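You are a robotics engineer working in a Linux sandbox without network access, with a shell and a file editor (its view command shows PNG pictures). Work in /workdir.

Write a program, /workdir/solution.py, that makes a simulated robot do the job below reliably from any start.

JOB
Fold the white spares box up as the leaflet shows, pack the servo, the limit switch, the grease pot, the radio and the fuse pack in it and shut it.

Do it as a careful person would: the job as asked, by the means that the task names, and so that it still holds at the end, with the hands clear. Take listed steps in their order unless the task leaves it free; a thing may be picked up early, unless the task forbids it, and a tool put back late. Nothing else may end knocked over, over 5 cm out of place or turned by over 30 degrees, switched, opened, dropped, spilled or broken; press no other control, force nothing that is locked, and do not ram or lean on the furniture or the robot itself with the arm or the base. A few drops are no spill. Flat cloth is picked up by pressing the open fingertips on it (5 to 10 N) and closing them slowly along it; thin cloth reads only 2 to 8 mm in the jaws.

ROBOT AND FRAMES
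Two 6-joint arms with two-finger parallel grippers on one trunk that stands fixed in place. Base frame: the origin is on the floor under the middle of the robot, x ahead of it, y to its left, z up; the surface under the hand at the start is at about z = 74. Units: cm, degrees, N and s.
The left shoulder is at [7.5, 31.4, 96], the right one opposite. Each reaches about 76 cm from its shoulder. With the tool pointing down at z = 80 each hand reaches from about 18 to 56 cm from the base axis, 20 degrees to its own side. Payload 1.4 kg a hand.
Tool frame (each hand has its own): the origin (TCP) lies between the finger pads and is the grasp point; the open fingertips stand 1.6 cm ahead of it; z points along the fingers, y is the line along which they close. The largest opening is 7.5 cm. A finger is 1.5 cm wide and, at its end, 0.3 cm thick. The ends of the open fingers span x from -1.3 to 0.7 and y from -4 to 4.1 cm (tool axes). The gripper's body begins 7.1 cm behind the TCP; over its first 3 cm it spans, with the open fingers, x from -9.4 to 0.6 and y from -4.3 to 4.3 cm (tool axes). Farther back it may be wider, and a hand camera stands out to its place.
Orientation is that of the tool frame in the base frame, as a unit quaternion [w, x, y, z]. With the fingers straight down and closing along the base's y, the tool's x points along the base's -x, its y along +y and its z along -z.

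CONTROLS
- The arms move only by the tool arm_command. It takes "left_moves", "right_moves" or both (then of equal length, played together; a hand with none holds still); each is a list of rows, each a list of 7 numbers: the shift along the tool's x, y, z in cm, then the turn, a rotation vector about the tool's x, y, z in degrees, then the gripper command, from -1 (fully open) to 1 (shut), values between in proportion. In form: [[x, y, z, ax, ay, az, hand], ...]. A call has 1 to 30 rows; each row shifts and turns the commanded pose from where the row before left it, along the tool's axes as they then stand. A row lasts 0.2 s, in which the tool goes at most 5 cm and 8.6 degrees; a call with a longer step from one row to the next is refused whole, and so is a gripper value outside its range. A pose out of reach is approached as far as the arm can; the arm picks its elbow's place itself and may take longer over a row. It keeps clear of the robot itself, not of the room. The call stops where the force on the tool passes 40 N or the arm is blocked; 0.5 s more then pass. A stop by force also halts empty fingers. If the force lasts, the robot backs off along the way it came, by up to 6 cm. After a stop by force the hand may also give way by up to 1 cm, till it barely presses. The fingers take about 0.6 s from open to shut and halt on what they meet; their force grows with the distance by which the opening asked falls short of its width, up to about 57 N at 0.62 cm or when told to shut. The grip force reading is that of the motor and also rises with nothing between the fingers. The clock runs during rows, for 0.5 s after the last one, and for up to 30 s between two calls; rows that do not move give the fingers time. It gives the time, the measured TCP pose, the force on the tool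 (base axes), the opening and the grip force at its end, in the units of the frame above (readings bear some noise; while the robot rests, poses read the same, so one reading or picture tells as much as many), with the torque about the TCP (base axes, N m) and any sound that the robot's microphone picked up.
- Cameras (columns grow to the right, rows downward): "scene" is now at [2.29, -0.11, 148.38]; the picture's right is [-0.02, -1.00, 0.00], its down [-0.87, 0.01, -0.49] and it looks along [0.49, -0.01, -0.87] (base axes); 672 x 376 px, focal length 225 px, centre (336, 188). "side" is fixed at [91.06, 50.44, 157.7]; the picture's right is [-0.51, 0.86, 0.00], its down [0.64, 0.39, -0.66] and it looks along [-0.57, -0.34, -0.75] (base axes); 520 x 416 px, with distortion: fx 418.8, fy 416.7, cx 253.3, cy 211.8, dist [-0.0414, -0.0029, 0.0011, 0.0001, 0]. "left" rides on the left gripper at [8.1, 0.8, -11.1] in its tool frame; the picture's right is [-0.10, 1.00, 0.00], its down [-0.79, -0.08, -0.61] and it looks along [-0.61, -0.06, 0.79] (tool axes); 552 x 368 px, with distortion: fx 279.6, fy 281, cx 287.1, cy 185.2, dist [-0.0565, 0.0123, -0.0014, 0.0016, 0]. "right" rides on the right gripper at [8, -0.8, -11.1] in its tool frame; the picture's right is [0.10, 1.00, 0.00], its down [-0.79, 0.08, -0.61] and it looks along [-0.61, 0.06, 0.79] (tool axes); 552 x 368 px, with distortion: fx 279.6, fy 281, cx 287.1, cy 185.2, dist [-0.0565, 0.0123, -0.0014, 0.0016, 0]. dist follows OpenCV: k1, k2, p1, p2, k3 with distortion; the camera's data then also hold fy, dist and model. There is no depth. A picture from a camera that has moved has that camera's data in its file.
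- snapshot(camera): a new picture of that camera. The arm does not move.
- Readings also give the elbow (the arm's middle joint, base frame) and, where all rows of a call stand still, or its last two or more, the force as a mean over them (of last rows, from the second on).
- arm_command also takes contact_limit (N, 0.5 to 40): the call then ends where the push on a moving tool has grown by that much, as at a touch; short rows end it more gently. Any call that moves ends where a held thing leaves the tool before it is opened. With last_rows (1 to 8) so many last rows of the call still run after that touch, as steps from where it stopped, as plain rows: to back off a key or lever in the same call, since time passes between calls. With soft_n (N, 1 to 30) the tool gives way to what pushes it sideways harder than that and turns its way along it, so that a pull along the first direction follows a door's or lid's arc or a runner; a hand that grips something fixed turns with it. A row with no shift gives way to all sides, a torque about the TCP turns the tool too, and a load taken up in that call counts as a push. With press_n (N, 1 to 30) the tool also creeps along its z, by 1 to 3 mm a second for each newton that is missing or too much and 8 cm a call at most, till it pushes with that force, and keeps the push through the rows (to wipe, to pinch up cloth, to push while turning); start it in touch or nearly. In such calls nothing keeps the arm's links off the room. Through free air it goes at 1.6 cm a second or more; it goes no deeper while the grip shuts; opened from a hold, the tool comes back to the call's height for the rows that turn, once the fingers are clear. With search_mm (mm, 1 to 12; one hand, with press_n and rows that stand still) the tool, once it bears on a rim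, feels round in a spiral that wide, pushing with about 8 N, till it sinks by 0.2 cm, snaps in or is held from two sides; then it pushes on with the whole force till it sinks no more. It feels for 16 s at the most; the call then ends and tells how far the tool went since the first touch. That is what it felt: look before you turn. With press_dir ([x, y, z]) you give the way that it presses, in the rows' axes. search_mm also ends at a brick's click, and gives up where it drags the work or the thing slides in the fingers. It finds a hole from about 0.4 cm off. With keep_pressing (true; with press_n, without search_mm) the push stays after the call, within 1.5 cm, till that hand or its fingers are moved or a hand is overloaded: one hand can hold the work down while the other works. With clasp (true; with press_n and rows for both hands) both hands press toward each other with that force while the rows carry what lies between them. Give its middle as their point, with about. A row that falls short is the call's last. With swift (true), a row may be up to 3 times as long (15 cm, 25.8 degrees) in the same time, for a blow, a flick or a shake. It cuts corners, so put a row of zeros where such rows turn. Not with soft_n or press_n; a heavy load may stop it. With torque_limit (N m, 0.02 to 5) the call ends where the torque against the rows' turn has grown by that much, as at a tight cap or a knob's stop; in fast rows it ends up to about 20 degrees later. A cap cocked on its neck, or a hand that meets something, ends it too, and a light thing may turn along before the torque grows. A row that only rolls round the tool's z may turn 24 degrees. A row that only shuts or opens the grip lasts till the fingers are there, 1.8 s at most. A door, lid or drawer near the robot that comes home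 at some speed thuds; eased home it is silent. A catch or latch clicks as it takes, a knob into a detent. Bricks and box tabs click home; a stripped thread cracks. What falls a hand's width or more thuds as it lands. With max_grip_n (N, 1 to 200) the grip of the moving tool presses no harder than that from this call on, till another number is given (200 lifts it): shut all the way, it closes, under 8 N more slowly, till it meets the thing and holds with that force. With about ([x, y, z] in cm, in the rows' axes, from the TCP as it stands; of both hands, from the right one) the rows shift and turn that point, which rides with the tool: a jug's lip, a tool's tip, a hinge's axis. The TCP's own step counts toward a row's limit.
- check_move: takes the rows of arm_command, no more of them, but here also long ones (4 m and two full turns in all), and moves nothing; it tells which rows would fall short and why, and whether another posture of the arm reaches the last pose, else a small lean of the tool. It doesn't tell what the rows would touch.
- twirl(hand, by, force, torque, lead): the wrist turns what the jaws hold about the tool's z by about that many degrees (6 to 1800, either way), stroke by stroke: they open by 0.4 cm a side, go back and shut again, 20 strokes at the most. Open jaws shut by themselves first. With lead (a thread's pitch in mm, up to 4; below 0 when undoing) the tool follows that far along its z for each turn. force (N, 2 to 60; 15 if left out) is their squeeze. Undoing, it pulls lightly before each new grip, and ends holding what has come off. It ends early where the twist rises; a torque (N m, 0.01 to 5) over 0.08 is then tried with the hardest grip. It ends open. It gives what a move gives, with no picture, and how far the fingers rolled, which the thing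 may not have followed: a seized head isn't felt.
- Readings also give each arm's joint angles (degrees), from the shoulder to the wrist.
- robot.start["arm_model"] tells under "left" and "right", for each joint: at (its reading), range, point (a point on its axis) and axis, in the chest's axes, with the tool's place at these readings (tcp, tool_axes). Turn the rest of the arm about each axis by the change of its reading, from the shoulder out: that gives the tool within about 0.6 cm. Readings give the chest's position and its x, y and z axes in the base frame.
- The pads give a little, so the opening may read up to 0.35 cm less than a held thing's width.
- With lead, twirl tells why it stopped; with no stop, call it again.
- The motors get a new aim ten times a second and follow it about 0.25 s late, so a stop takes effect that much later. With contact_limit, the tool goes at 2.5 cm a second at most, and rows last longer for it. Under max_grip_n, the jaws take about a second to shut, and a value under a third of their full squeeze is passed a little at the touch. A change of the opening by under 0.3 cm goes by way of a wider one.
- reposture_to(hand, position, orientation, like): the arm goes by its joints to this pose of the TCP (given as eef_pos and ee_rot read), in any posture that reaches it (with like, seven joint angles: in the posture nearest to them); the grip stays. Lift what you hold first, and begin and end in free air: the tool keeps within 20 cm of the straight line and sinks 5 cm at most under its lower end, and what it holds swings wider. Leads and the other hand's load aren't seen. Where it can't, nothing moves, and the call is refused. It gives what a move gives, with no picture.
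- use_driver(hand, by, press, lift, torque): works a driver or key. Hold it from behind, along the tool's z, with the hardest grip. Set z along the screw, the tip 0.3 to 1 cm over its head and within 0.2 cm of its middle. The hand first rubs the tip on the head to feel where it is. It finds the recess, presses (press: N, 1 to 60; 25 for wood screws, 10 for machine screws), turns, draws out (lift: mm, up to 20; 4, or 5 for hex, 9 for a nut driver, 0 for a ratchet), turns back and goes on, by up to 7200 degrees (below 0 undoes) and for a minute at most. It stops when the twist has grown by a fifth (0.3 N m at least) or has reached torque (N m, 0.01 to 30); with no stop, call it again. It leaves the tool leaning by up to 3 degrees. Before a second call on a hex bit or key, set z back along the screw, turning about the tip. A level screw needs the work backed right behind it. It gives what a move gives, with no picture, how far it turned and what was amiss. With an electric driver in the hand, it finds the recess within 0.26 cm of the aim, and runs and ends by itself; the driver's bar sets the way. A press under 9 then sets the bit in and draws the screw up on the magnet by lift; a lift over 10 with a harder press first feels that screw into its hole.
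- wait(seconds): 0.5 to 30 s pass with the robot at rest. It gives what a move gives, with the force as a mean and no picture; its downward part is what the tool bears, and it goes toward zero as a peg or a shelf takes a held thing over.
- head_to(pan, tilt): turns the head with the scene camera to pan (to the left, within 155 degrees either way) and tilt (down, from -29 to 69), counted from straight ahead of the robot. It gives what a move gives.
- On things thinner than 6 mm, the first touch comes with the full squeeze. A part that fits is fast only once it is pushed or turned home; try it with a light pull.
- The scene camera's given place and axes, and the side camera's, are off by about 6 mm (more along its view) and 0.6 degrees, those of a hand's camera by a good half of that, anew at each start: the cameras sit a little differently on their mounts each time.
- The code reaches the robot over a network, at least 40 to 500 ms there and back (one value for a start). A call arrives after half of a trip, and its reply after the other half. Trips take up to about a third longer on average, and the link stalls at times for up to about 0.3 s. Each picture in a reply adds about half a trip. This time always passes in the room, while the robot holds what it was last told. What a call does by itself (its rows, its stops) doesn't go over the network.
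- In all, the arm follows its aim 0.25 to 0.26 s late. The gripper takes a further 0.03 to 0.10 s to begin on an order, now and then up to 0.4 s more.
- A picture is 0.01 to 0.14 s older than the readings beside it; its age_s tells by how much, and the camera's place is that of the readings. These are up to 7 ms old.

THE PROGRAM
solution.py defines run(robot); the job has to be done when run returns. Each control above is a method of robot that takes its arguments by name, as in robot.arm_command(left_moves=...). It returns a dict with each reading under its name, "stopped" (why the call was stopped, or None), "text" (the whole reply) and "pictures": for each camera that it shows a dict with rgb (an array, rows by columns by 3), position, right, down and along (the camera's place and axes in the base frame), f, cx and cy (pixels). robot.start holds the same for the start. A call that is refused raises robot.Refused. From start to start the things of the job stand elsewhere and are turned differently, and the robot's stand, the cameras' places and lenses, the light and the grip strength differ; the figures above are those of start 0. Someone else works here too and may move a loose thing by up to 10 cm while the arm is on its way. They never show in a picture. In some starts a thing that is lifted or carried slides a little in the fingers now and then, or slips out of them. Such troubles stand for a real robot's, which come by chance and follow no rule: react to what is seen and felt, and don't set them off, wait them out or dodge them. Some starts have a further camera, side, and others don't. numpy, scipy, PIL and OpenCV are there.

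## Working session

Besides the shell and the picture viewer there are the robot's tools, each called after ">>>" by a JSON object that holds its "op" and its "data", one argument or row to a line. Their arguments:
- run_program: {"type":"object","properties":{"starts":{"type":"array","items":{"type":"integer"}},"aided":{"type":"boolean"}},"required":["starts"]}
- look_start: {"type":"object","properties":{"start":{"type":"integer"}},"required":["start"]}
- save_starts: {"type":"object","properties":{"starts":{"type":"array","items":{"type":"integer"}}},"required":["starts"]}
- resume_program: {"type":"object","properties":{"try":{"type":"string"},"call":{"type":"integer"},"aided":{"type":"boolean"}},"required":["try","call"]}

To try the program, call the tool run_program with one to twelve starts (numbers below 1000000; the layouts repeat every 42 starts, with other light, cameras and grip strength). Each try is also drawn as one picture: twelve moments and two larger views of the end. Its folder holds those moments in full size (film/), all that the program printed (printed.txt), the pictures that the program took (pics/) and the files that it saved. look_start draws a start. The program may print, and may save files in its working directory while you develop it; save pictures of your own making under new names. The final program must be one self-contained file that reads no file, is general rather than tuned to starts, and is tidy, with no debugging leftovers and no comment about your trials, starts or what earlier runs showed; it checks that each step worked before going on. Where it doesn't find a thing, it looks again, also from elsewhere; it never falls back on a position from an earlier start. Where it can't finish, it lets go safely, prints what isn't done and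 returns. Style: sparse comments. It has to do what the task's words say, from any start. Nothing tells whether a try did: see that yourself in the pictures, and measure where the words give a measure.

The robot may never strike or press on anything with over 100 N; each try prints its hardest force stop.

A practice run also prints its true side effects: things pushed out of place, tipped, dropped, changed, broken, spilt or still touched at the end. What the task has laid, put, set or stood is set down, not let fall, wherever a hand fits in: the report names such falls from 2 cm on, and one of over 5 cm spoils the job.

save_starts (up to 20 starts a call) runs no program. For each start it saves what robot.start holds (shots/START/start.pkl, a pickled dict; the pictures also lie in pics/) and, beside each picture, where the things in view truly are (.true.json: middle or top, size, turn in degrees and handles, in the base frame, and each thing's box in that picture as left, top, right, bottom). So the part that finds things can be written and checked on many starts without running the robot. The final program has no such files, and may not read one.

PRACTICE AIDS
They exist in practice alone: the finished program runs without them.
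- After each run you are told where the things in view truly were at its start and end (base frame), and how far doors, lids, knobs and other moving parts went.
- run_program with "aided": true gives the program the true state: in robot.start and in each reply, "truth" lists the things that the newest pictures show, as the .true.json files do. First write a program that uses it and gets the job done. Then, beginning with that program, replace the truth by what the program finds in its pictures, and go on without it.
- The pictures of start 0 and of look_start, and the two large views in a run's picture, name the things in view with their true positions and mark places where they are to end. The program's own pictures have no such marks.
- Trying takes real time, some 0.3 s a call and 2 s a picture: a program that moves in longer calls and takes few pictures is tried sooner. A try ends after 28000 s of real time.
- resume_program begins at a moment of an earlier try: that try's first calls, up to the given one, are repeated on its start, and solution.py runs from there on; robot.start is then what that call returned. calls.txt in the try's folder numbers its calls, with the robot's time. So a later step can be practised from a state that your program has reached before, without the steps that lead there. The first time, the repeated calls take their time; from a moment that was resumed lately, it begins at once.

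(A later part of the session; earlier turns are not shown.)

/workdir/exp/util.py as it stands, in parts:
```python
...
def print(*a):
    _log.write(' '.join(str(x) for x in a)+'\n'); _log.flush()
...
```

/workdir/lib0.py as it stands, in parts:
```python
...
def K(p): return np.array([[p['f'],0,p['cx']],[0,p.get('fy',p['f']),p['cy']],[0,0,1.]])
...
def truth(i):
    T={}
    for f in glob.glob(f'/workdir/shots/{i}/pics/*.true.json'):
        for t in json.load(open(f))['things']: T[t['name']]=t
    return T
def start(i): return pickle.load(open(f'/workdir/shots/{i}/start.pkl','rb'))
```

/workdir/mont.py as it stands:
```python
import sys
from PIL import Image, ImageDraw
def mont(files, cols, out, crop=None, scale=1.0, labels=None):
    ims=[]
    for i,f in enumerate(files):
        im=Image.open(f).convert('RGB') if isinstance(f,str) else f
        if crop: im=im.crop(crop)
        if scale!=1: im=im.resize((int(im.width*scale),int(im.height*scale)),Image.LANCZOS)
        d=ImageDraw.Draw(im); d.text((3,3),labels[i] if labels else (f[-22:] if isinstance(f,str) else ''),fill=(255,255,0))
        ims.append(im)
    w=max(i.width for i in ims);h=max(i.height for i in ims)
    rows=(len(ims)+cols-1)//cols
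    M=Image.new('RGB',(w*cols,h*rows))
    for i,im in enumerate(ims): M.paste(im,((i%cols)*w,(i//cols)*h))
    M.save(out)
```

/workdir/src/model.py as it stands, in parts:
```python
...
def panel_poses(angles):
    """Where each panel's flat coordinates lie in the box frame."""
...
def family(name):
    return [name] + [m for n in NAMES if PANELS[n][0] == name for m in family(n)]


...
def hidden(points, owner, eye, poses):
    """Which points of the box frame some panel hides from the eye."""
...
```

View /workdir/v/a.png

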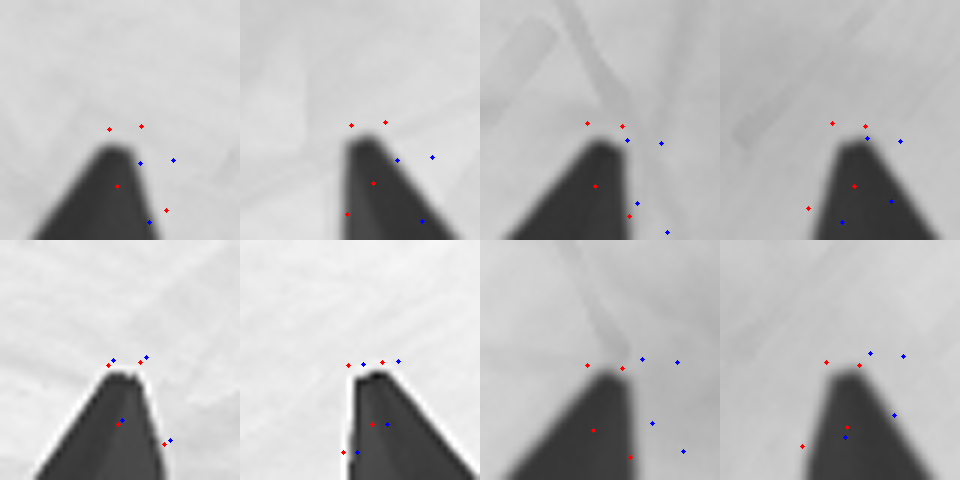

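```bash
cd /workdir; mkdir -p old; cp src/*.py old/; cp off.py old/; cat > src/base.py <<'EOF'
"""Folds the white spares box from its flat blank, packs five parts in it and shuts it."""
import itertools

import cv2
import numpy as np
from scipy import ndimage
from scipy.optimize import least_squares
from scipy.spatial.transform import Rotation

HANDS = ('left', 'right')
TABLE = 74.0
DOWN = np.diag([-1.0, 1.0, -1.0])


class Trouble(Exception):
    """A step that could not be done."""


def vec(*a):
    return np.array(a, float)


def unit(v):
    return np.asarray(v, float) / np.linalg.norm(v)


def cos(degrees):
    return np.cos(np.radians(degrees))


def sin(degrees):
    return np.sin(np.radians(degrees))


def bearing(y, x):
    return np.degrees(np.arctan2(y, x))


def wrap(degrees, period=360):
    return (degrees + period / 2) % period - period / 2


def rot(v):
    """The matrix of a rotation vector in degrees."""
    return cv2.Rodrigues(np.radians(np.asarray(v, float)))[0]


def unrot(R):
    return np.degrees(Rotation.from_matrix(R).as_rotvec())


def pose(R=None, p=(0, 0, 0)):
    T = np.eye(4)
    if R is not None:
        T[:3, :3] = R
    T[:3, 3] = p
    return T


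def shift(x, y, z):
    return pose(None, (x, y, z))


def planar(x, y, yaw, z=0.0):
    return pose(rot((0, 0, yaw)), (x, y, z))


def yaw_of(T):
    return bearing(T[1, 0], T[0, 0])


def nudge(x):
    return pose(rot(x[:3]), x[3:6])


def inv(T):
    return pose(T[:3, :3].T, -T[:3, :3].T @ T[:3, 3])


def apply(T, X):
    return np.asarray(X, float) @ T[:3, :3].T + T[:3, 3]


def turn_about(point, v):
    R = rot(v)
    return pose(R, np.asarray(point, float) - R @ point)


def blend(A, B, s):
    return pose(A[:3, :3] @ rot(s * unrot(A[:3, :3].T @ B[:3, :3])), A[:3, 3] + s * (B[:3, 3] - A[:3, 3]))


def apart(A, B):
    """The distance and the angle between two poses."""
    return np.linalg.norm(B[:3, 3] - A[:3, 3]), np.linalg.norm(unrot(A[:3, :3].T @ B[:3, :3]))


class Chain:
    """The kinematics of an arm: an upright joint, three parallel ones and a two-joint wrist."""

    def __init__(self, model, chest):
        self.used = [i for i, a in enumerate(model['axis']) if np.linalg.norm(a) > 0.5]
        self.at = np.array(model['at'], float)[self.used]
        self.lo, self.hi = np.array(model['range'], float)[self.used].T
        self.points = apply(chest, np.array(model['point'])[self.used])
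        self.axes = np.array([chest[:3, :3] @ unit(model['axis'][i]) for i in self.used])
        self.tool = chest @ pose(Rotation.from_matrix(np.array(model['tool_axes']).T).as_matrix(), model['tcp'])
        normal, bend, roll = self.axes[[1, 4, 5]]
        self.square = self.at.copy()
        self.square[4] += wrap(bearing(-normal @ roll, normal @ np.cross(bend, roll)), 180)
        T, points, axes = self.frames(self.square)
        wrist = points[5] + axes[5] * ((points[4] - points[5]) @ axes[5])
        self.wrist = apply(inv(T), wrist)
        self.heading = bearing(-axes[1][0], axes[1][1])
        back = rot((0, 0, -self.heading))
        self.plane = [complex(*(back @ (p - points[0]))[[0, 2]]) for p in (*points[1:4], wrist)]
        self.basis = Rotation.from_matrix(back @ np.array([axes[1], axes[4], np.cross(axes[1], axes[4])]).T).as_matrix()
        self.roll_sign = np.sign(axes[5] @ np.cross(axes[1], axes[4]))
        self.rest = (back @ T[:3, :3]).T @ self.basis

    def frames(self, q):
        T, points, axes = np.eye(4), [], []
        for p, a, d in zip(self.points, self.axes, q - self.at):
            points.append(apply(T, p))
            axes.append(T[:3, :3] @ a)
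            T = T @ turn_about(p, a * d)
        return T @ self.tool, np.array(points), np.array(axes)

    def forward(self, q):
        return self.frames(q)[0]

    def inverse(self, T):
        """Joint angles for an array of tool poses, and the room in degrees that is left to the nearest limit."""
        R = T[..., :3, :3]
        W = T[..., :3, 3] + R @ self.wrist - self.points[0]
        heading = bearing(W[..., 1], W[..., 0])
        c, s = cos(heading)[..., None], sin(heading)[..., None]
        M = np.stack([c * R[..., 0, :] + s * R[..., 1, :], c * R[..., 1, :] - s * R[..., 0, :], R[..., 2, :]], -2)
        M = self.basis.T @ M @ self.rest
        pitch = bearing(-M[..., 1, 2], M[..., 2, 2])
        bend = np.degrees(np.arcsin(np.clip(M[..., 0, 2], -1, 1)))
        roll = bearing(-M[..., 0, 1], M[..., 0, 0]) * self.roll_sign
        shoulder, elbow, hand, wrist = self.plane
        span = np.hypot(W[..., 0], W[..., 1]) + 1j * W[..., 2] - shoulder
        span = span - (wrist - hand) * np.exp(-1j * np.radians(pitch))
        a, b, d = abs(elbow - shoulder), abs(hand - elbow), np.abs(span)
        upper = np.angle(span) + np.arccos(np.clip((a * a + d * d - b * b) / (2 * a * d), -1, 1))
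        lower = np.angle(span - a * np.exp(1j * upper))
        first = wrap(np.degrees(np.angle(elbow - shoulder) - upper))
        second = wrap(np.degrees(np.angle(hand - elbow) - lower))
        turn = wrap(heading - self.heading) * np.sign(self.axes[0][2])
        q = wrap(self.square + np.stack([turn, first, second - first, pitch - second, bend, roll], -1))
        return q, np.minimum(np.minimum(q - self.lo, self.hi - q).min(-1), 5 * (a + b - 0.6 - d))


class Picture:
    def __init__(self, data):
        self.rgb = np.asarray(data['rgb'])
        self.K = np.array([[data['f'], 0, data['cx']], [0, data.get('fy', data['f']), data['cy']], [0, 0, 1.0]])
        self.dist = np.array(data.get('dist', np.zeros(5)), float)
        R = Rotation.from_matrix(np.array([data['right'], data['down'], data['along']]).T).as_matrix()
        self.given = pose(R, data['position'])
        self.T = self.given

    def pixels(self, C):
        """The pixels of points in the camera's frame."""
        z = np.maximum(C[..., 2], 0.5)
        x, y = C[..., 0] / z, C[..., 1] / z
        k1, k2, p1, p2 = self.dist[:4]
        r = np.minimum(x * x + y * y, 2.5)
        g = 1 + r * (k1 + k2 * r)
        u = x * g + 2 * p1 * x * y + p2 * (r + 2 * x * x)
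        v = y * g + 2 * p2 * x * y + p1 * (r + 2 * y * y)
        return np.stack([self.K[0, 0] * u + self.K[0, 2], self.K[1, 1] * v + self.K[1, 2]], -1)

    def project(self, X, T=None):
        return self.pixels(apply(inv(self.T if T is None else T), X))

    def on_plane(self, uv, z):
        n = cv2.undistortPoints(np.array(uv, float).reshape(-1, 1, 2), self.K, self.dist).reshape(-1, 2)
        d = np.c_[n, np.ones(len(n))] @ self.T[:3, :3].T
        return self.T[:3, 3] + d * ((z - self.T[2, 3]) / np.minimum(d[:, 2], -1e-3))[:, None]

    def from_above(self, xs, ys, z):
        """The level plane at height z on a grid (rows along x, columns along y), and where it is in view."""
        X = np.stack([*np.meshgrid(xs, ys, indexing='ij'), np.full((len(xs), len(ys)), z)], -1)
        C = apply(inv(self.T), X)
        uv = self.pixels(C).astype(np.float32)
        h, w = self.rgb.shape[:2]
        seen = (C[..., 2] > 1) & (uv > 0).all(-1) & (uv < (w - 1, h - 1)).all(-1)
        return cv2.remap(self.rgb, uv, None, cv2.INTER_LINEAR).astype(np.float32), seen
EOF
cat > src/track.py <<'EOF'


class View:
    """A picture, prepared for laying the box's outline on it. doubt is that of its pose, in degrees and cm."""

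    def __init__(self, picture, doubt):
        self.picture, self.doubt = picture, doubt
        rgb = picture.rgb.astype(np.float32)
        grey = 0.5 * rgb.min(2) + 0.5 * rgb.mean(2)
        self.grey = cv2.GaussianBlur(grey, (0, 0), 0.7) / max(np.percentile(grey, 98), 60)
        dark = cv2.morphologyEx((self.grey < 0.36).astype(np.uint8), cv2.MORPH_OPEN, np.ones((9, 9)))
        self.covered = cv2.dilate(dark, np.ones((5, 5))).astype(np.float32)

    def features(self, C, angles, among=None):
        return Features(self, C, angles, among)


class Features:
    """The rim points that should show from the camera pose C (box frame), and how they lie in the picture."""

    def __init__(self, view, C, angles, among):
        self.view, picture = view, view.picture
        poses = panel_poses(angles)
        eye = C[:3, 3]
        height = np.einsum('ni,ni->n', eye - poses[:, :3, 3], poses[:, :3, 2]) - CARD / 2
        face = np.sign(height)
        place = RIM_PLACE + np.outer(face[RIM_PANEL], (0, 0, CARD / 2))
        T = poses[RIM_PANEL]
        X = np.einsum('nij,nj->ni', T[:, :3, :3], place) + T[:, :3, 3]
        fold = np.einsum('ni,ni->n', T[:, :3, 2], poses[RIM_BEYOND][:, :3, 2])
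        edge = (RIM_BEYOND < 0) | (face[RIM_PANEL] != face[RIM_BEYOND]) & (fold < 0.8)
        line = ~edge & (fold > 0.97) & (RIM_BEYOND > RIM_PANEL) & (face[RIM_PANEL] > 0)
        far = np.linalg.norm(X - eye, axis=1)
        keep = (edge | line) & (np.abs(height[RIM_PANEL]) > 0.1 * far) & (apply(inv(C), X)[:, 2] > 0.45 * far)
        if among is not None:
            keep &= np.isin(RIM_PANEL, [NAMES.index(n) for n in among])
        uv = picture.project(X, C)
        h, w = view.grey.shape
        k = np.flatnonzero(keep & (uv > 3).all(1) & (uv < (w - 4, h - 4)).all(1))
        k = k[~hidden(X[k], RIM_PANEL[k], eye, poses)]
        self.panel, self.place, self.X, self.uv, self.line = RIM_PANEL[k], place[k], X[k], uv[k], line[k]
        self.scale = picture.K[0, 0] / far[k]
        out = np.einsum('nij,nj->ni', T[k, :3, :3], RIM_OUT[k])
        t = picture.project(self.X + 0.05 * np.cross(out, T[k, :3, 2]), C) - self.uv
        n = np.c_[-t[:, 1], t[:, 0]] / (np.linalg.norm(t, axis=1)[:, None] + 1e-9)
        self.normal = n * np.sign(((picture.project(self.X + 0.05 * out, C) - self.uv) * n).sum(1))[:, None]

    def response(self, offsets):
        """How much each point looks like its edge or crease, at offsets along the normal; nan where covered."""
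        if len(self.uv) == 0:
            return np.zeros((0, len(offsets)))

        def sample(image, Q, outside):
            return cv2.remap(image, Q.astype(np.float32), None, cv2.INTER_LINEAR, borderValue=outside)

        Q = self.uv[:, None] + offsets[None, :, None] * self.normal[:, None]
        step = self.normal[:, None] * np.where(self.line, np.clip(0.35 * self.scale, 1.5, 6), 1.3)[:, None, None]
        inner, middle, outer = (sample(self.view.grey, Q + s * step, np.nan) for s in (-1, 0, 1))
        e = np.where(self.line[:, None], 3 * (np.minimum(inner, outer) - middle), inner - outer)
        return np.where(sample(self.view.covered, Q, 1.0) > 0, np.nan, np.where(inner > 0.42, e, 0))

    def evidence(self, slack=2.0):
        e = self.response(np.linspace(-slack, slack, 5))
        return float((np.clip(e[~np.isnan(e).any(1)].max(1) / 0.12, 0, 1) - 0.35).sum()) if len(e) else 0.0

    def match(self, reach):
        """Keeps the points that have an edge within reach pixels, and notes where it is."""
        offsets = np.arange(-reach, reach + 0.1, 0.5)
        e = self.response(offsets)
        seen = ~np.isnan(e[:, len(offsets) // 2])
        self.expected = np.bincount(self.panel[seen & ~self.line], minlength=len(NAMES))
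        e = np.nan_to_num(e)
        j = (np.minimum(e, 0.4) * (1 - 0.5 * np.abs(offsets) / reach)).argmax(1)
        for _ in range(3):
            j = np.clip(j, 1, len(offsets) - 2)
            around = np.take_along_axis(e, j[:, None] + np.arange(-1, 2), 1)
            middle, j = j, j + around.argmax(1) - 1
        bend = np.minimum(around[:, 0] + around[:, 2] - 2 * around[:, 1], -1e-6)
        offset = offsets[middle] + 0.5 * np.clip((around[:, 0] - around[:, 2]) / (2 * bend), -1, 1)
        ok = seen & (around[:, 1] > 0.05) & (j == middle)
        self.goal = (self.uv + offset[:, None] * self.normal)[ok]
        self.weight = (np.clip(around[:, 1] / 0.2, 0.3, 1) * np.where(self.line, 0.5, 1))[ok]
        self.panel, self.place, self.normal, self.line = self.panel[ok], self.place[ok], self.normal[ok], self.line[ok]
        return self

    def misses(self, C, poses):
        T = poses[self.panel]
        X = np.einsum('nij,nj->ni', T[:, :3, :3], self.place) + T[:, :3, 3]
        return ((self.view.picture.project(X, C) - self.goal) * self.normal).sum(1)


class Fit:
    """The box laid on some views: its pose B, its hinge angles, and how well they agree.

    doubts gives, for the hinges that may change, by how many degrees; slide the same in cm for the box.
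    """

    def __init__(self, views, B, angles, doubts=None, slide=2.0, reaches=(8, 5, 3, 3)):
        free = list(doubts or {})
        sigma = np.r_[0.3, 0.3, 3 * slide, slide, slide, 0.05, [doubts[n] for n in free],
                      np.repeat([d for v in views for d in v.doubt], 3)]

        def state(x):
            cameras = [v.picture.T @ nudge(e) for v, e in zip(views, x[6 + len(free):].reshape(-1, 6))]
            return B @ nudge(x), {**angles, **{n: angles[n] + d for n, d in zip(free, x[6:])}}, cameras

        def misses(x):
            B1, angles1, cameras = state(x)
            poses = panel_poses(angles1)
            return np.concatenate([f.misses(inv(B1) @ C, poses) for f, C in zip(found, cameras)] + [2 * x / sigma])

        x = np.zeros(len(sigma))
        for reach in reaches:
            B1, angles1, cameras = state(x)
            found = [v.features(inv(B1) @ C, angles1).match(reach) for v, C in zip(views, cameras)]
            weight = np.concatenate([f.weight for f in found])
            n = len(weight)
            r = r0 = misses(x)
            J = np.array([(misses(x + 0.01 * d) - r0) / 0.01 for d in np.eye(len(x))]).T
            for width in np.geomspace(reach, max(0.25 * reach, 0.8), 5):
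                w = np.r_[weight / (1 + (r[:n] / width) ** 2) ** 2, np.ones(len(x))]
                H = J.T @ (J * w[:, None])
                step = -np.linalg.solve(H, J.T @ (w * r0))
                r = r0 + J @ step
            x = x + step
        self.B, self.angles, self.cameras = state(x)
        self.covariance = 4 * np.linalg.inv(H)
        self.spread = dict(zip(free, np.sqrt(np.diag(self.covariance))[6:]))
        good = (np.abs(r[:n]) < 1.3) & ~np.concatenate([f.line for f in found])
        self.good = np.bincount(np.concatenate([f.panel for f in found])[good], minlength=len(NAMES))
        self.expected = sum(f.expected for f in found)
        self.merit = self.good.sum() - 0.35 * self.expected.sum()

    def share(self, names=NAMES, least=30):
        k = [NAMES.index(n) for n in names]
        return self.good[k].sum() / max(self.expected[k].sum(), least)


def best_offsets(views, B, angles, moves, steps, count=3):
    """Tries every sum of three small moves of the box, each times its steps; returns the best poses."""
    grid = np.stack(np.meshgrid(*steps, indexing='ij'), -1)
    total = np.zeros(grid.shape[:3])
    for view in views:
        f = view.features(inv(B) @ view.picture.T, angles)
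        if len(f.uv) < 8:
            continue
        J = np.array([((view.picture.project(apply(m(0.1) @ B, f.X)) - f.uv) * f.normal).sum(1) / 0.1 for m in moves])
        reach = int(min(np.abs(J).T.dot([np.abs(s).max() for s in steps]).max(), 120)) + 2
        e = np.nan_to_num(f.response(np.arange(-reach, reach + 1.0)))
        e = ndimage.maximum_filter1d(np.clip(e / 0.2, 0, 1), 5, axis=1) * np.where(f.line, 0.3, 1)[:, None]
        for i, layer in enumerate(grid):
            at = np.clip(np.rint(layer @ J).astype(int) + reach, 0, 2 * reach)
            total[i] += e[np.arange(len(e)), at].sum(-1)
    peaks = sorted(map(tuple, np.argwhere(total == ndimage.maximum_filter(total, 5))), key=lambda p: -total[p])
    return [moves[0](grid[p][0]) @ moves[1](grid[p][1]) @ moves[2](grid[p][2]) @ B for p in peaks[:count]]


def slid_poses(views, B, angles, cm, degrees):
    moves = [lambda d: shift(d, 0, 0), lambda d: shift(0, d, 0), lambda d: turn_about(B[:3, 3], (0, 0, d))]
    steps = np.linspace(-cm, cm, 21)
    return best_offsets(views, B, angles, moves, [steps, steps, np.linspace(-degrees, degrees, 15)])


def best_angle(views, B, angles, name, low, high):
    """The angle of one hinge that the views bear out best."""
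    tried = np.arange(low, high + 1, 2.0)
    merit = [sum(v.features(inv(B) @ v.picture.T, {**angles, name: a}, family(name)).evidence() for v in views)
             for a in tried]
    return tried[np.argmax(ndimage.gaussian_filter1d(merit, 0.7))]
EOF
cat > src/scene.py <<'EOF'


XS, YS = np.arange(5, 90, 0.5), np.arange(-70, 80, 0.5)


def blank_mask(B, xs, ys, angles=None):
    """The box's footprint on a grid."""
    mask = np.zeros((len(xs), len(ys)), np.uint8)
    for name, T in zip(NAMES, panel_poses(angles or {})):
        P = apply(B @ T, [(*p, 0) for p in PANELS[name][3]])
        corners = np.c_[(P[:, 1] - ys[0]) / (ys[1] - ys[0]), (P[:, 0] - xs[0]) / (xs[1] - xs[0])]
        cv2.fillPoly(mask, [np.rint(8 * corners).astype(np.int32)], 1, shift=3)
    return mask


def blank_guesses(picture, count=4):
    """The likeliest poses of the flat blank in a picture of the whole table."""
    image, seen = picture.from_above(XS, YS, TABLE + CARD)
    pale = image.min(2)
    white = np.percentile(pale[30:110, 80:220], 92)
    signs = np.where(seen & (pale > 0.33 * white), np.clip((pale / white - 0.8) * 8, -1, 1), 0).astype(np.float32)
    span = np.arange(-40, 40.1, 0.5)
    signs = np.pad(signs, len(span) // 2)
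    found = []
    for yaw in range(-180, 180, 4):
        inside = blank_mask(planar(0, 0, yaw), span, span)
        border = cv2.dilate(inside, np.ones((11, 11))) - inside
        core = cv2.erode(inside, np.ones((11, 11)))
        kernel = (inside - 0.7 * core - border).astype(np.float32)
        merit = cv2.matchTemplate(signs, kernel, cv2.TM_CCORR)
        i, j = np.unravel_index(merit.argmax(), merit.shape)
        found.append((merit[i, j], XS[i], YS[j], yaw))
    guesses = []
    for _, x, y, yaw in sorted(found, reverse=True):
        B = planar(x, y, yaw, TABLE)
        if all(apart(B, other)[0] > 4 or apart(B, other)[1] > 10 for other in guesses):
            guesses.append(B)
    return guesses[:count]


def table_edge(picture, B):
    """How far ahead of the robot the table begins."""
    image, seen = picture.from_above(XS, YS, TABLE)
    blank = blank_mask(B, XS, YS)
    ring = cv2.dilate(blank, np.ones((17, 17))) > cv2.dilate(blank, np.ones((7, 7)))
    colour = np.median(image[ring & seen & (XS > B[0, 3] - 5)[:, None]], axis=0)
    level = image.sum(2) / colour.sum()
    tint = np.abs(image / (image.sum(2, keepdims=True) + 1) - colour / colour.sum()).max(2)
    table = (tint < 0.025) & (level > 0.65) & (level < 1.25)
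    usable = seen & (cv2.dilate(blank, np.ones((5, 5))) == 0) & (np.abs(YS - B[1, 3]) < 35)
    share = (table & usable).sum(1) / np.maximum(usable.sum(1), 1)
    rise = [share[i:i + 6].mean() - share[i - 6:i].mean() if 6 <= i and XS[i] < B[0, 3] else -1 for i in range(len(XS))]
    return float(XS[np.argmax(rise)])
EOF
cat > off.py <<'EOF'
import os,sys,pickle,time,json,glob
for f in ('base','model','track','scene'): exec(open(f'/workdir/src/{f}.py').read())
np.set_printoptions(precision=2, suppress=True, linewidth=200)
from mont import mont, Image
from lib0 import truth, start
def chain(S,h): return Chain(S['arm_model'][h], pose(np.array(S['chest axes']).T, S['chest position']))
def draw(view,C,angles,scale=1):
    im=cv2.resize(view.picture.rgb,None,fx=scale,fy=scale,interpolation=cv2.INTER_CUBIC)
    f=view.features(C,angles)
    for p,l in zip((f.uv+.5)*scale-.5,f.line): cv2.circle(im,(int(p[0]*16),int(p[1]*16)),14,(0,0,255) if l else (255,0,0),-1,cv2.LINE_AA,4)
    return Image.fromarray(im)
EOF
cat > /tmp/t.py <<'EOF'
import sys; sys.path.insert(0,'/workdir')
exec(open('/workdir/off.py').read())
rng=np.random.default_rng(0)
for i in(13,5):
  S=start(i)
  for h in HANDS:
    c=chain(S,h); q=np.array([0,30,70,50,90,0])+rng.uniform(-1,1,(200,6))*[60,30,35,35,50,110]
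    T=np.array([c.forward(x) for x in q]); q2,m=c.inverse(T)
    print(h,np.abs(q2-q).max(0),np.percentile([apart(c.forward(a),b)[0] for a,b in zip(q2,T)],[50,95]))
for i in range(42):
    S=start(i); p=Picture(S['pictures']['scene']); t=truth(i); b=t['white spares box']; t0=time.time()
    v=View(p,(0.6,0.6)); fits=[Fit([v],B,{},slide=3,reaches=(5,3,2)) for B in blank_guesses(p)]
    f=max(fits,key=lambda f:f.merit); e=table_edge(p,f.B)
    print(f"{i}:{np.linalg.norm(f.B[:2,3]-b['centre'][:2]):.1f},{wrap(yaw_of(f.B)-b['yaw']):.0f},s{f.share():.2f},e{e:.1f}/{t['parts board']['centre'][0]-18 if 'parts board' in t else 0:.0f}",end=' | ')
print(time.time()-t0)
EOF
python3 /tmp/t.py
```

```text
left [0.02 0.02 0.03 0.02 0.01 0.01] [0.01 0.01]
right [0.01 0.01 0.02 0.01 0.01 0.01] [0. 0.]
left [0.   0.01 0.02 0.01 0.   0.  ] [0. 0.]
right [0.01 0.   0.   0.01 0.01 0.01] [0. 0.]
0:0.6,-0,s0.93,e22.5/20 | 1:0.6,0,s0.86,e22.0/0 | 2:0.4,-0,s0.92,e32.0/0 | 3:0.6,0,s0.89,e27.5/26 | 4:1.4,1,s0.94,e31.5/30 | 5:0.1,-0,s0.94,e22.5/0 | 6:0.8,-1,s0.94,e32.0/0 | 7:1.4,-0,s0.93,e28.0/0 | 8:0.7,-0,s0.96,e23.0/0 | 9:0.6,-0,s0.89,e41.5/0 | 10:0.8,-0,s0.95,e28.5/0 | 11:0.7,0,s0.89,e38.5/36 | 12:0.3,0,s0.94,e27.0/0 | 13:0.7,0,s0.96,e22.5/0 | 14:0.8,1,s0.89,e28.0/0 | 15:0.6,-0,s0.92,e32.0/30 | 16:0.6,0,s0.87,e28.5/26 | 17:0.4,1,s0.95,e22.5/20 | 18:1.5,1,s0.91,e26.5/0 | 19:0.8,-1,s0.85,e43.0/0 | 20:0.8,0,s0.87,e28.0/0 | 21:0.7,0,s0.91,e22.0/0 | 22:0.8,-0,s0.90,e8.5/0 | 23:0.4,-1,s0.91,e27.5/0 | 24:1.0,-0,s0.90,e26.5/26 | 25:1.3,0,s0.90,e21.0/0 | 26:0.4,-0,s0.88,e23.0/0 | 27:0.3,-1,s0.96,e32.5/30 | 28:0.7,0,s0.95,e27.5/26 | 29:0.3,-0,s0.81,e22.0/0 | 30:0.4,0,s0.97,e19.0/16 | 31:2.1,-0,s0.97,e33.0/30 | 32:1.1,1,s0.89,e28.5/0 | 33:0.4,0,s0.89,e31.5/30 | 34:1.2,0,s0.95,e37.5/0 | 35:1.5,0,s0.85,e38.0/0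 | 36:1.1,0,s0.95,e23.5/0 | 37:1.3,0,s0.95,e27.5/0 | 38:0.9,0,s0.95,e23.0/20 | 39:0.4,-0,s0.83,e32.0/0 | 40:0.9,0,s0.90,e28.0/26 | 41:0.8,0,s0.93,e22.5/20 | 0.3547191619873047
```

```bash
cd /workdir; cat > /tmp/t.py <<'EOF'
import sys; sys.path.insert(0,'/workdir')
exec(open('/workdir/off.py').read())
ims=[];I=(9,19,22,35,11,34,30,39,33)
for i in I:
    S=start(i); p=Picture(S['pictures']['scene']); im,seen=p.from_above(XS,YS,TABLE); im=im.astype(np.uint8)
    for x in range(10,90,10): im[int((x-5)*2),::6]=(255,0,0)
    ims.append(Image.fromarray(im[::-1,::-1]))
mont(ims,3,'v/a.png',scale=1.6,labels=[str(i) for i in I])
EOF
python3 /tmp/t.py
```

```text
(no output)
```

View /workdir/v/a.png

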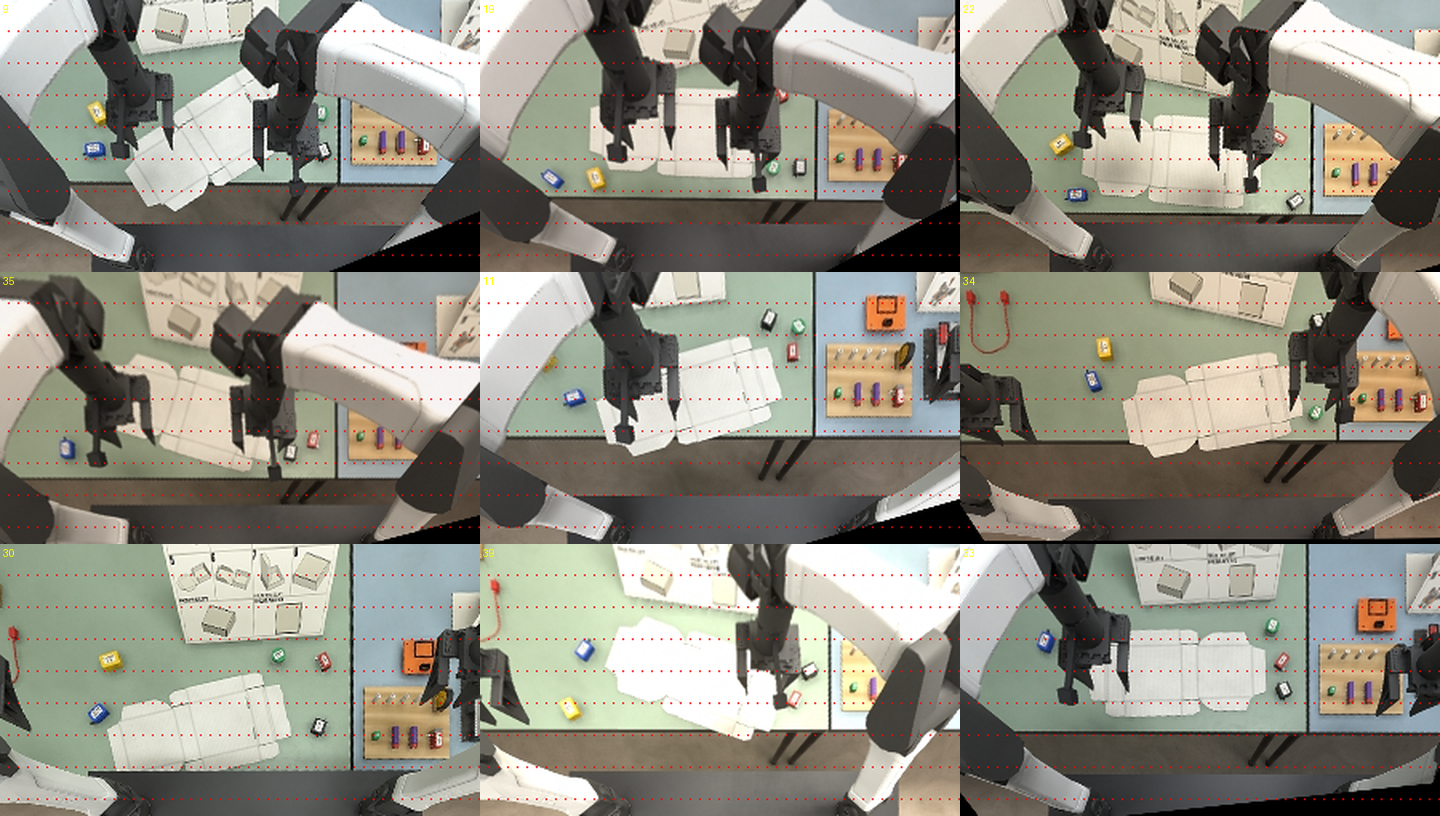

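```bash
cd /workdir; cat > src/motion.py <<'EOF'


TIP = vec(0.2, 0, 1.6)
OPEN = 7.5


def hand_points(width):
    """Points on the outside of a hand with this opening, in the tool frame."""
    w = width / 2
    half = [(0.6, w + 0.3, 1.6), (-0.3, w + 0.3, 1.6), (0.6, w + 1, -1.4), (-3.2, w + 0.6, -1.4),
            (-8.5, w + 2.5, -4), (0.6, w + 2.5, -4), (-9.4, 5.5, -7.1), (0.6, 5.5, -7.1), (-9.4, 5.5, -10),
            (0.6, 5.5, -10), (-4.4, 5.5, -8.5), (4, 1.5, -12), (6, 2.6, -9), (10.3, 2.6, -10), (9, 2.6, -14),
            (-8, 3, -14), (-0.8, 3, -14), (-8, 4, -20), (-0.8, 4, -20), (-8, 4, -27), (-0.8, 4, -27)]
    return np.array(half + [(x, -y, z) for x, y, z in half])


def hand_pose(frame, tip, side, roll=0.0, pitch=0.0, twist=0.0, at=TIP):
    """A tool pose in some frame: the jaws close along its x and the camera is toward side times its y.

    roll leans the hand's body toward -x and pitch leans it toward the camera; twist turns it all about the upright.
    """
    R = rot((0, 0, twist)) @ rot((0, -roll, 0)) @ rot((-side * pitch, 0, 0)) @ rot((0, 0, 90 * side)) @ rot((180, 0, 0))
    return frame @ pose(R, np.asarray(tip, float) - R @ at)


def reading(reply, hand):
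    w, x, y, z = reply[hand + '_ee_rot']
    return pose(Rotation.from_quat([x, y, z, w]).as_matrix(), reply[hand + '_eef_pos'])


class Arm:
    """One arm. goal and now are true poses; aim and read are what the robot takes them for."""

    def __init__(self, hand, start):
        self.hand = hand
        self.side = 1 if hand == 'left' else -1
        self.chain = Chain(start['arm_model'][hand], pose(np.array(start['chest axes']).T, start['chest position']))
        self.offsets = np.zeros(6)
        self.mount_error = np.eye(4)
        self.trim = np.zeros(3)
        self.update(start)
        self.aim, self.goal = self.read, self.now
        self.opening = OPEN

    def update(self, reply):
        self.read = reading(reply, self.hand)
        self.q = np.array(reply[self.hand + '_joint angles'])[self.chain.used]
        self.width = reply[self.hand + '_width']
        self.squeeze = reply[self.hand + '_gripper_force']
        self.force = np.array(reply[self.hand + '_wrist_force'])

    def correction(self, q, offsets):
        return self.chain.forward(q + offsets) @ inv(self.chain.forward(q))

    @property
    def now(self):
        return self.correction(self.q, self.offsets) @ self.read

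    def command(self, goal):
        return shift(*self.trim) @ self.correction(self.chain.inverse(goal)[0], -self.offsets) @ goal

    def room(self, poses, width=OPEN):
        """For each pose, the degrees left to the nearest limit; below 0 where the robot's own body is in the way."""
        q, room = self.chain.inverse(poses)
        room = np.minimum(room, self.chain.hi[3] - q[..., 3] + self.offsets[3])
        P = np.einsum('...ij,kj->...ki', poses[..., :3, :3], hand_points(width)) + poses[..., None, :3, 3]
        trunk = np.maximum(P[..., 0] - 16.5, P[..., 2] - 93).min(-1)
        shoulder = (np.linalg.norm(P[..., :2] - self.chain.points[0, :2], axis=-1) - 11).min(-1)
        return np.minimum(room, 4 * np.minimum(trunk, shoulder))


class Rig:
    """Both arms and the cameras."""

    def __init__(self, robot):
        self.robot = robot
        self.arms = [Arm(h, robot.start) for h in HANDS]
        self.scene_error = np.eye(4)

    def other(self, arm):
        return self.arms[self.arms[0] is arm]

    def take(self, reply):
        for arm in self.arms:
            arm.update(reply)
        return reply

    def play(self, tracks, **options):
        """Runs lists of (true pose, opening), one entry a row. Returns why it ended early, or None."""
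        n = max(len(t) for t in tracks.values())
        tracks = {arm: t + [t[-1]] * (n - len(t)) for arm, t in tracks.items()}
        for first in range(0, n, 30):
            moves = {}
            for arm, track in tracks.items():
                rows = []
                for arm.goal, arm.opening in track[first:first + 30]:
                    step = inv(arm.aim) @ arm.command(arm.goal)
                    move, turn = step[:3, 3], unrot(step[:3, :3])
                    move = move * min(1, 4.95 / (np.linalg.norm(move) + 1e-9))
                    turn = turn * min(1, 8.55 / (np.linalg.norm(turn) + 1e-9))
                    arm.aim = arm.aim @ pose(rot(turn), move)
                    rows.append([float(x) for x in (*move, *turn, np.clip(1 - 2 * arm.opening / OPEN, -1, 1))])
                moves[arm.hand + '_moves'] = rows
            reply = self.take(self.robot.arm_command(**moves, **options))
            trouble = reply['stopped']
            for arm in self.arms:
                short = [line for line in reply['text'].split('\n') if line.startswith(arm.hand + ' hand')]
                if short or reply['stopped'] and arm in tracks:
                    arm.aim, arm.goal, arm.trim = arm.read, arm.now, np.zeros(3)
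                    trouble = trouble or short[0]
            if trouble:
                return trouble
        return None

    def track(self, arm, goals, speed, width=None, rest=0):
        """Rows through the goals at speed cm a second, the opening going evenly to each (pose, opening)."""
        rows, A, w = [], arm.goal, arm.opening if width is None else width
        for goal in goals:
            B, w1 = goal if isinstance(goal, tuple) else (goal, w)
            cm, degrees = apart(A, B)
            n = max(1, int(np.ceil(max(5 * cm / speed, degrees / min(7.5, speed)) - 0.05)))
            rows += [(blend(A, B, i / n), w + (w1 - w) * i / n) for i in range(1, n + 1)]
            A, w = B, w1
        return rows + [(A, w)] * rest

    def go(self, arm, *goals, speed=10.0, width=None, rest=0, **options):
        return self.play({arm: self.track(arm, goals, speed, width, rest)}, **options)

    def jaws(self, arm, width, rest=3, **options):
        return self.go(arm, width=width, rest=rest, **options)

    def settle(self, arm, within=0.12):
        """Trims the aim till the hand stands where it was sent."""
        for _ in range(3):
            miss = apply(arm.goal, TIP) - apply(arm.now, TIP)
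            if np.abs(miss).max() < within:
                break
            arm.trim = np.clip(arm.trim + 0.9 * miss, -1.2, 1.2)
            self.go(arm, rest=1)

    def press(self, arm, force, deepest=3.0):
        """Lowers the aim till the hand bears down with this force."""
        sunk = 0.0
        while arm.force[2] < force - 1.5 and sunk < deepest:
            step = float(np.clip((force - arm.force[2]) / 24, 0.1, 0.45))
            sunk += step
            if self.go(arm, shift(0, 0, -step) @ arm.goal, speed=2.5):
                return False
        return sunk < deepest

    def route(self, arm, goal, height, width):
        """Rows up to where all of the hand is above height, over by the joints, and down to the goal."""
        def raised(T, extra=0.0):
            lift = max(0, TABLE + height + extra - apply(T, hand_points(OPEN))[:, 2].min())
            T = shift(0, 0, lift) @ T
            inward = unit(np.r_[arm.chain.points[0, :2] - T[:2, 3], 0])
            for back in np.arange(0, 12, 0.5):
                if arm.chain.inverse(shift(*back * inward) @ T)[1] > 2.5:
                    break
            return shift(*back * inward) @ T

        for extra in (0, 2, 4, 7):
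            A, B = raised(arm.goal, extra), raised(goal, extra)
            qa, qb = arm.chain.inverse(np.array([A, B]))[0]
            n = int(np.ceil(max(apart(A, B)[0] / 1.5, np.abs(qb - qa).max() / 3, 1)))
            way = [arm.chain.forward(qa + (qb - qa) * i / n) for i in range(1, n + 1)]
            if min(apply(T, hand_points(OPEN))[:, 2].min() for T in way) > TABLE + height - 1:
                break
        kept = [A]
        for T, after in zip(way, way[1:]):
            cm, degrees = apart(kept[-1], after)
            if cm > 4.2 or degrees > 7.5:
                kept.append(T)
        rows = self.track(arm, [A], 14)
        rows += [(T, arm.opening if width is None else width) for T in kept[1:] + [B]]
        cm, degrees = apart(B, goal)
        n = int(np.ceil(cm / 2.2)) + 1
        return rows + [(blend(B, goal, 1 - (1 - i / n) ** 1.6), rows[-1][1]) for i in range(1, n + 1)]

    def travel(self, goals, height, width=None):
        """Takes each arm to its goal over everything that is lower than height."""
        for arm in goals:
            arm.trim = np.zeros(3)
        trouble = self.play({arm: self.route(arm, goal, height, width) for arm, goal in goals.items()})
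        if trouble and any(apart(arm.now, goal)[0] > 1.5 for arm, goal in goals.items()):
            raise Trouble('a hand did not get where it was sent: ' + trouble)

    def picture(self, arm=None):
        """A picture from an arm's camera or else from the head's, with its pose corrected."""
        name = arm.hand if arm else 'scene'
        picture = Picture(self.robot.snapshot(camera=name)['pictures'][name])
        if arm:
            picture.T = arm.correction(arm.q, arm.offsets) @ picture.given @ arm.mount_error
        else:
            picture.T = picture.given @ self.scene_error
        return picture
EOF
cat > src/calib.py <<'EOF'


def survey_poses(arm, B, count):
    """Hand poses over the flat blank whose joint angles differ as much as they can."""
    rng = np.random.default_rng(0)
    poses = []
    for _ in range(1500):
        tip = apply(B, rng.uniform((-9, -14, 4), (9, 26, 9)))
        poses.append(hand_pose(np.eye(4), tip, arm.side, rng.uniform(-22, 22), rng.uniform(-12, 22), rng.uniform(-75, 75)))
    poses = np.array(poses)
    gaze = apply(inv(B), poses[:, :3, 3] + poses[:, :3, :3] @ vec(-2, 0, 5))
    fine = (arm.room(poses) > 7) & (np.abs(gaze[:, 0]) < 8) & (np.abs(gaze[:, 1] - 7) < 19)
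    poses = poses[fine & (arm.side * poses[:, 1, 3] > -12)]
    if len(poses) < count:
        raise Trouble('the blank is out of reach')
    q = arm.chain.inverse(poses)[0] * vec(1.5, 1, 1, 1, 1.5, 0.5)
    chosen = [int(q[:, 5].argmin())]
    while len(chosen) < count:
        chosen.append(int(np.linalg.norm(q[:, None] - q[chosen], axis=2).min(1).argmax()))
    return [poses[i] for i in sorted(chosen, key=lambda i: q[i, 5])]


def sight_blank(picture, B):
    """Where a camera stands in the flat blank's frame, and the covariance of that; None if the blank doesn't show."""
    view = View(picture, (5, 2))
    eye = picture.T[:3, 3]
    moves = [lambda d, axis=axis: turn_about(eye, axis * d) for axis in picture.T[:3, :3].T]
    steps = np.arange(-9, 9.1, 0.5)
    fits = [Fit([view], guess, {}, slide=0.01, reaches=(14, 9, 6, 4, 3))
            for guess in best_offsets([view], B, {}, moves, [steps, steps, steps[2:-2:2]])]
    fit = max(fits, key=lambda f: f.merit)
    return (inv(fit.B) @ fit.cameras[0], fit.covariance[6:, 6:]) if fit.share(least=60) > 0.55 else None


def calibrate(arms, sightings, B):
    """Finds each arm's joint offsets and camera mount from its sightings of the blank; returns the blank's pose."""
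    sigma = np.r_[3, 3, 3, np.tile([1.0, 1.0, 1.0, 2.0, 2.0, 2.5, 0.4, 0.4, 0.4, 0.35, 0.35, 0.35], 2)]
    floor = np.diag([0.2, 0.2, 0.2, 0.08, 0.08, 0.08]) ** 2
    scales = [np.linalg.inv(np.linalg.cholesky(s[-1] + floor)) for s in sightings]

    def misses(x):
        found = []
        for (arm, q, given, C, _), scale in zip(sightings, scales):
            own = x[3:].reshape(2, 12)[arms.index(arm)]
            D = inv(B @ planar(*x[:3]) @ C) @ arm.correction(q, own[:6]) @ given @ nudge(own[6:])
            found.append(scale @ np.r_[unrot(D[:3, :3]), D[:3, 3]])
        return np.r_[np.concatenate(found), x / sigma]

    x = least_squares(misses, np.zeros(len(sigma)), loss='soft_l1', f_scale=2, max_nfev=12).x
    for arm, own in zip(arms, x[3:].reshape(2, 12)):
        arm.offsets, arm.mount_error = own[:6], nudge(own[6:])
        arm.goal = arm.correction(arm.q, arm.offsets) @ arm.goal
    return B @ planar(*x[:3])


def recentre_aim(arm, pairs):
    """Takes out the steady difference between where the arm was aimed and where it came to rest."""
    E = pose(rot(np.mean([unrot(read[:3, :3] @ aim[:3, :3].T) for aim, read in pairs], 0)))
    E[:3, 3] = np.mean([read[:3, 3] - apply(E, aim[:3, 3]) for aim, read in pairs], 0)
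    arm.aim = E @ arm.aim
EOF
cat > /tmp/t.py <<'EOF'
import sys; sys.path.insert(0,'/workdir')
exec(open('/workdir/off.py').read())
for f in('motion','calib'): exec(open(f'/workdir/src/{f}.py').read())
rng=np.random.default_rng(0)
for st in (13,8):
    out,S0=pickle.load(open(f'v/cal{st}.pkl','rb')); b=truth(st)['white spares box']; B=planar(b['centre'][0]+1,b['centre'][1]-.8,b['yaw']+1,74)
    arms=[Arm(h,S0) for h in HANDS]; S=[[],[]]; t0=time.time()
    for o in out:
        if o['tag']!='free': continue
        i=HANDS.index(o['hand']); p=Picture(o['pic']); s=sight_blank(p,B)
        if s: S[i].append((arms[i],o['q'],p.given,*s))
    print(len(S[0]),len(S[1]),time.time()-t0); t0=time.time()
    def tips(Bc): return np.array([[np.r_[apply(inv(Bc)@a.correction(o['q'],a.offsets)@o['read'],TIP),unrot((inv(Bc)@a.correction(o['q'],a.offsets))[:3,:3])] for o in out if o['hand']==a.hand and o['tag']=='free'] for a in arms])
    Bc=calibrate(arms,S[0]+S[1],B); ref=tips(Bc); print(Bc[:2,3],yaw_of(Bc),b['centre'],[a.offsets for a in arms],time.time()-t0)
    for n in(5,7,10):
        e=[]
        for k in range(4):
            Bc=calibrate(arms,[S[i][j] for i in(0,1) for j in rng.choice(len(S[i]),n,replace=False)],B); e.append(tips(Bc)-ref)
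        print(n,np.sqrt(np.mean(np.array(e)**2,(0,1,2))))
EOF
python3 /tmp/t.py
```

```text
22 22 7.038614273071289
[40.83  1.67] 18.02555841479193 [41.7, 1.5, 74.1] [array([-0.87,  0.53,  0.96,  1.24, -0.82,  0.37]), array([-0.24,  0.29,  1.06,  0.72, -1.06, -1.12])] 2.9952452182769775
5 [0.1  0.07 0.13 0.21 0.18 0.06]
7 [0.06 0.07 0.12 0.22 0.21 0.1 ]
10 [0.05 0.07 0.08 0.1  0.12 0.03]
22 22 6.585454225540161
[37.85 -1.69] 8.052715879023397 [38.2, -1.4, 74.1] [array([ 1.09,  0.5 , -0.01,  0.77,  1.38,  3.9 ]), array([-0.79,  0.65,  0.09,  2.31, -0.32, -2.67])] 2.494828701019287
5 [0.15 0.09 0.2  0.24 0.19 0.12]
7 [0.07 0.07 0.1  0.1  0.12 0.06]
10 [0.06 0.03 0.07 0.1  0.08 0.05]
```

```bash
cd /workdir; python3 - <<'EOF'
s=open('src/calib.py').read()
s=s.replace('''def calibrate(arms, sightings, B):''','''def tip_corners(width):
    return np.array([(0.5, s * (width / 2 + 0.13), 1.6) for s in (-1, 1)])


def sight_tips(pictures, mount, width):
    """The pixels of the open fingertips, from pictures with a changing background; None if they don't stand out."""
    grey = np.percentile([p.rgb.mean(2) for p in pictures], 80, axis=0).astype(np.float32)
    found = []
    for corner in tip_corners(width):
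        uv = pictures[0].project(corner, mount)
        ahead = unit(uv - pictures[0].project(corner - vec(-0.25, 0, 1), mount))
        origin = np.rint(uv).astype(int) - 24
        patch = grey[origin[1]:origin[1] + 48, origin[0]:origin[0] + 48]
        patch = cv2.resize(patch, None, fx=4, fy=4, interpolation=cv2.INTER_CUBIC)
        dark, light = np.percentile(patch, (2, 70))
        if light < 1.8 * dark:
            return None
        labels = ndimage.label(patch < (dark + light) / 2)[0]
        P = np.argwhere(labels == 1 + np.bincount(labels.ravel())[1:].argmax())[:, ::-1]
        along = P @ ahead
        end = P[along > along.max() - 8].mean(0)
        found.append(origin + (end + ahead * (along.max() - end @ ahead) + 0.5) / 4 - 0.5)
    return np.array(found)


def calibrate(arms, sightings, tips, B):''')
s=s.replace('''        return np.r_[np.concatenate(found), x / sigma]''','''        for arm, picture, mount, width, pixels in tips:
            own = x[3:].reshape(2, 12)[arms.index(arm)]
            found.append((picture.project(tip_corners(width), mount @ nudge(own[6:])) - pixels).ravel() / 0.7)
        return np.r_[np.concatenate(found), x / sigma]''')
open('src/calib.py','w').write(s)
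EOF
cat > /tmp/t.py <<'EOF'
import sys; sys.path.insert(0,'/workdir')
exec(open('/workdir/off.py').read())
for f in('motion','calib'): exec(open(f'/workdir/src/{f}.py').read())
rng=np.random.default_rng(0)
for st in (13,8):
    out,S0=pickle.load(open(f'v/cal{st}.pkl','rb')); b=truth(st)['white spares box']; B=planar(b['centre'][0]+1,b['centre'][1]-.8,b['yaw']+1,74)
    arms=[Arm(h,S0) for h in HANDS]; S=[[],[]]; P=[[],[]]
    for o in out:
        if o['tag']!='free': continue
        i=HANDS.index(o['hand']); p=Picture(o['pic']); s=sight_blank(p,B); P[i].append(p); arms[i].M=inv(o['read'])@p.given; arms[i].w=o['width']
        if s: S[i].append((arms[i],o['q'],p.given,*s))
    T=[(a,P[i][0],a.M,7.5,sight_tips(P[i][:7],a.M,7.5)) for i,a in enumerate(arms)]
    def tips(Bc): return np.array([[np.r_[apply(inv(Bc)@a.correction(o['q'],a.offsets)@o['read'],TIP),unrot((inv(Bc)@a.correction(o['q'],a.offsets))[:3,:3])] for o in out if o['hand']==a.hand and o['tag']=='free'] for a in arms])
    for use in([],T):
        Bc=calibrate(arms,S[0]+S[1],use,B); ref=tips(Bc); print(Bc[:2,3],yaw_of(Bc),b['centre'],[a.offsets for a in arms])
        for a,p,M,w,px in T:
            print('   ',a.hand,'px miss',(p.project(tip_corners(w),M@a.mount_error)-px).ravel(),'touch',[(round(o['force'][2]),round(min(apply(a.correction(o['q'],a.offsets)@o['read'],[0.6,s*3.9,1.6])[2] for s in(1,-1))-74.28,2)) for o in out if o['tag']=='load' and o['hand']==a.hand][:3])
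    for n in(5,7):
        e=[]
        for k in range(4):
            Bc=calibrate(arms,[S[i][j] for i in(0,1) for j in rng.choice(len(S[i]),n,replace=False)],T,B); e.append(tips(Bc)-ref)
        print(n,np.sqrt(np.mean(np.array(e)**2,(0,1,2))))
EOF
python3 /tmp/t.py | sed 's/np.float64//g'
```

```text
[40.83  1.67] 18.02555841479193 [41.7, 1.5, 74.1] [array([-0.87,  0.53,  0.96,  1.24, -0.82,  0.37]), array([-0.24,  0.29,  1.06,  0.72, -1.06, -1.12])]
    left px miss [ 2.16 -3.66  1.93 -1.85] touch [(13, (-0.52)), (18, (-0.55)), (22, (-0.68))]
    right px miss [-0.04 -3.98  0.69 -3.72] touch [(3, (-0.35)), (7, (-0.44)), (12, (-0.51))]
[40.83  1.63] 17.980268028183726 [41.7, 1.5, 74.1] [array([-0.78,  0.37,  0.9 ,  1.44, -0.86,  0.91]), array([-0.25,  0.07,  1.11,  0.78, -1.05, -1.11])]
    left px miss [ 0.21 -0.83  0.37 -0.13] touch [(13, (-0.39)), (18, (-0.42)), (22, (-0.55))]
    right px miss [-0.48 -1.17  0.9  -1.05] touch [(3, (-0.2)), (7, (-0.29)), (12, (-0.36))]
5 [0.09 0.08 0.05 0.2  0.16 0.12]
7 [0.05 0.06 0.06 0.22 0.18 0.15]
[37.85 -1.69] 8.052715879023397 [38.2, -1.4, 74.1] [array([ 1.09,  0.5 , -0.01,  0.77,  1.38,  3.9 ]), array([-0.79,  0.65,  0.09,  2.31, -0.32, -2.67])]
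    left px miss [-0.95 -2.62 -0.51 -2.23] touch [(2, (-0.16)), (4, (-0.4)), (10, (-0.49))]
    right px miss [-2.64 -2.3   0.49 -2.99] touch [(7, (-0.21)), (13, (-0.32)), (18, (-0.41))]
[37.87 -1.7 ] 7.9780542975837525 [38.2, -1.4, 74.1] [array([ 1.09,  0.46, -0.18,  0.93,  1.35,  3.81]), array([-0.75,  0.65, -0.05,  2.41, -0.34, -2.24])]
    left px miss [-0.68 -0.72  0.1  -0.26] touch [(2, (-0.07)), (4, (-0.3)), (10, (-0.39))]
    right px miss [-1.76 -0.69  1.1  -0.71] touch [(7, (-0.17)), (13, (-0.29)), (18, (-0.37))]
5 [0.09 0.08 0.09 0.15 0.22 0.2 ]
7 [0.07 0.07 0.05 0.11 0.11 0.13]
```

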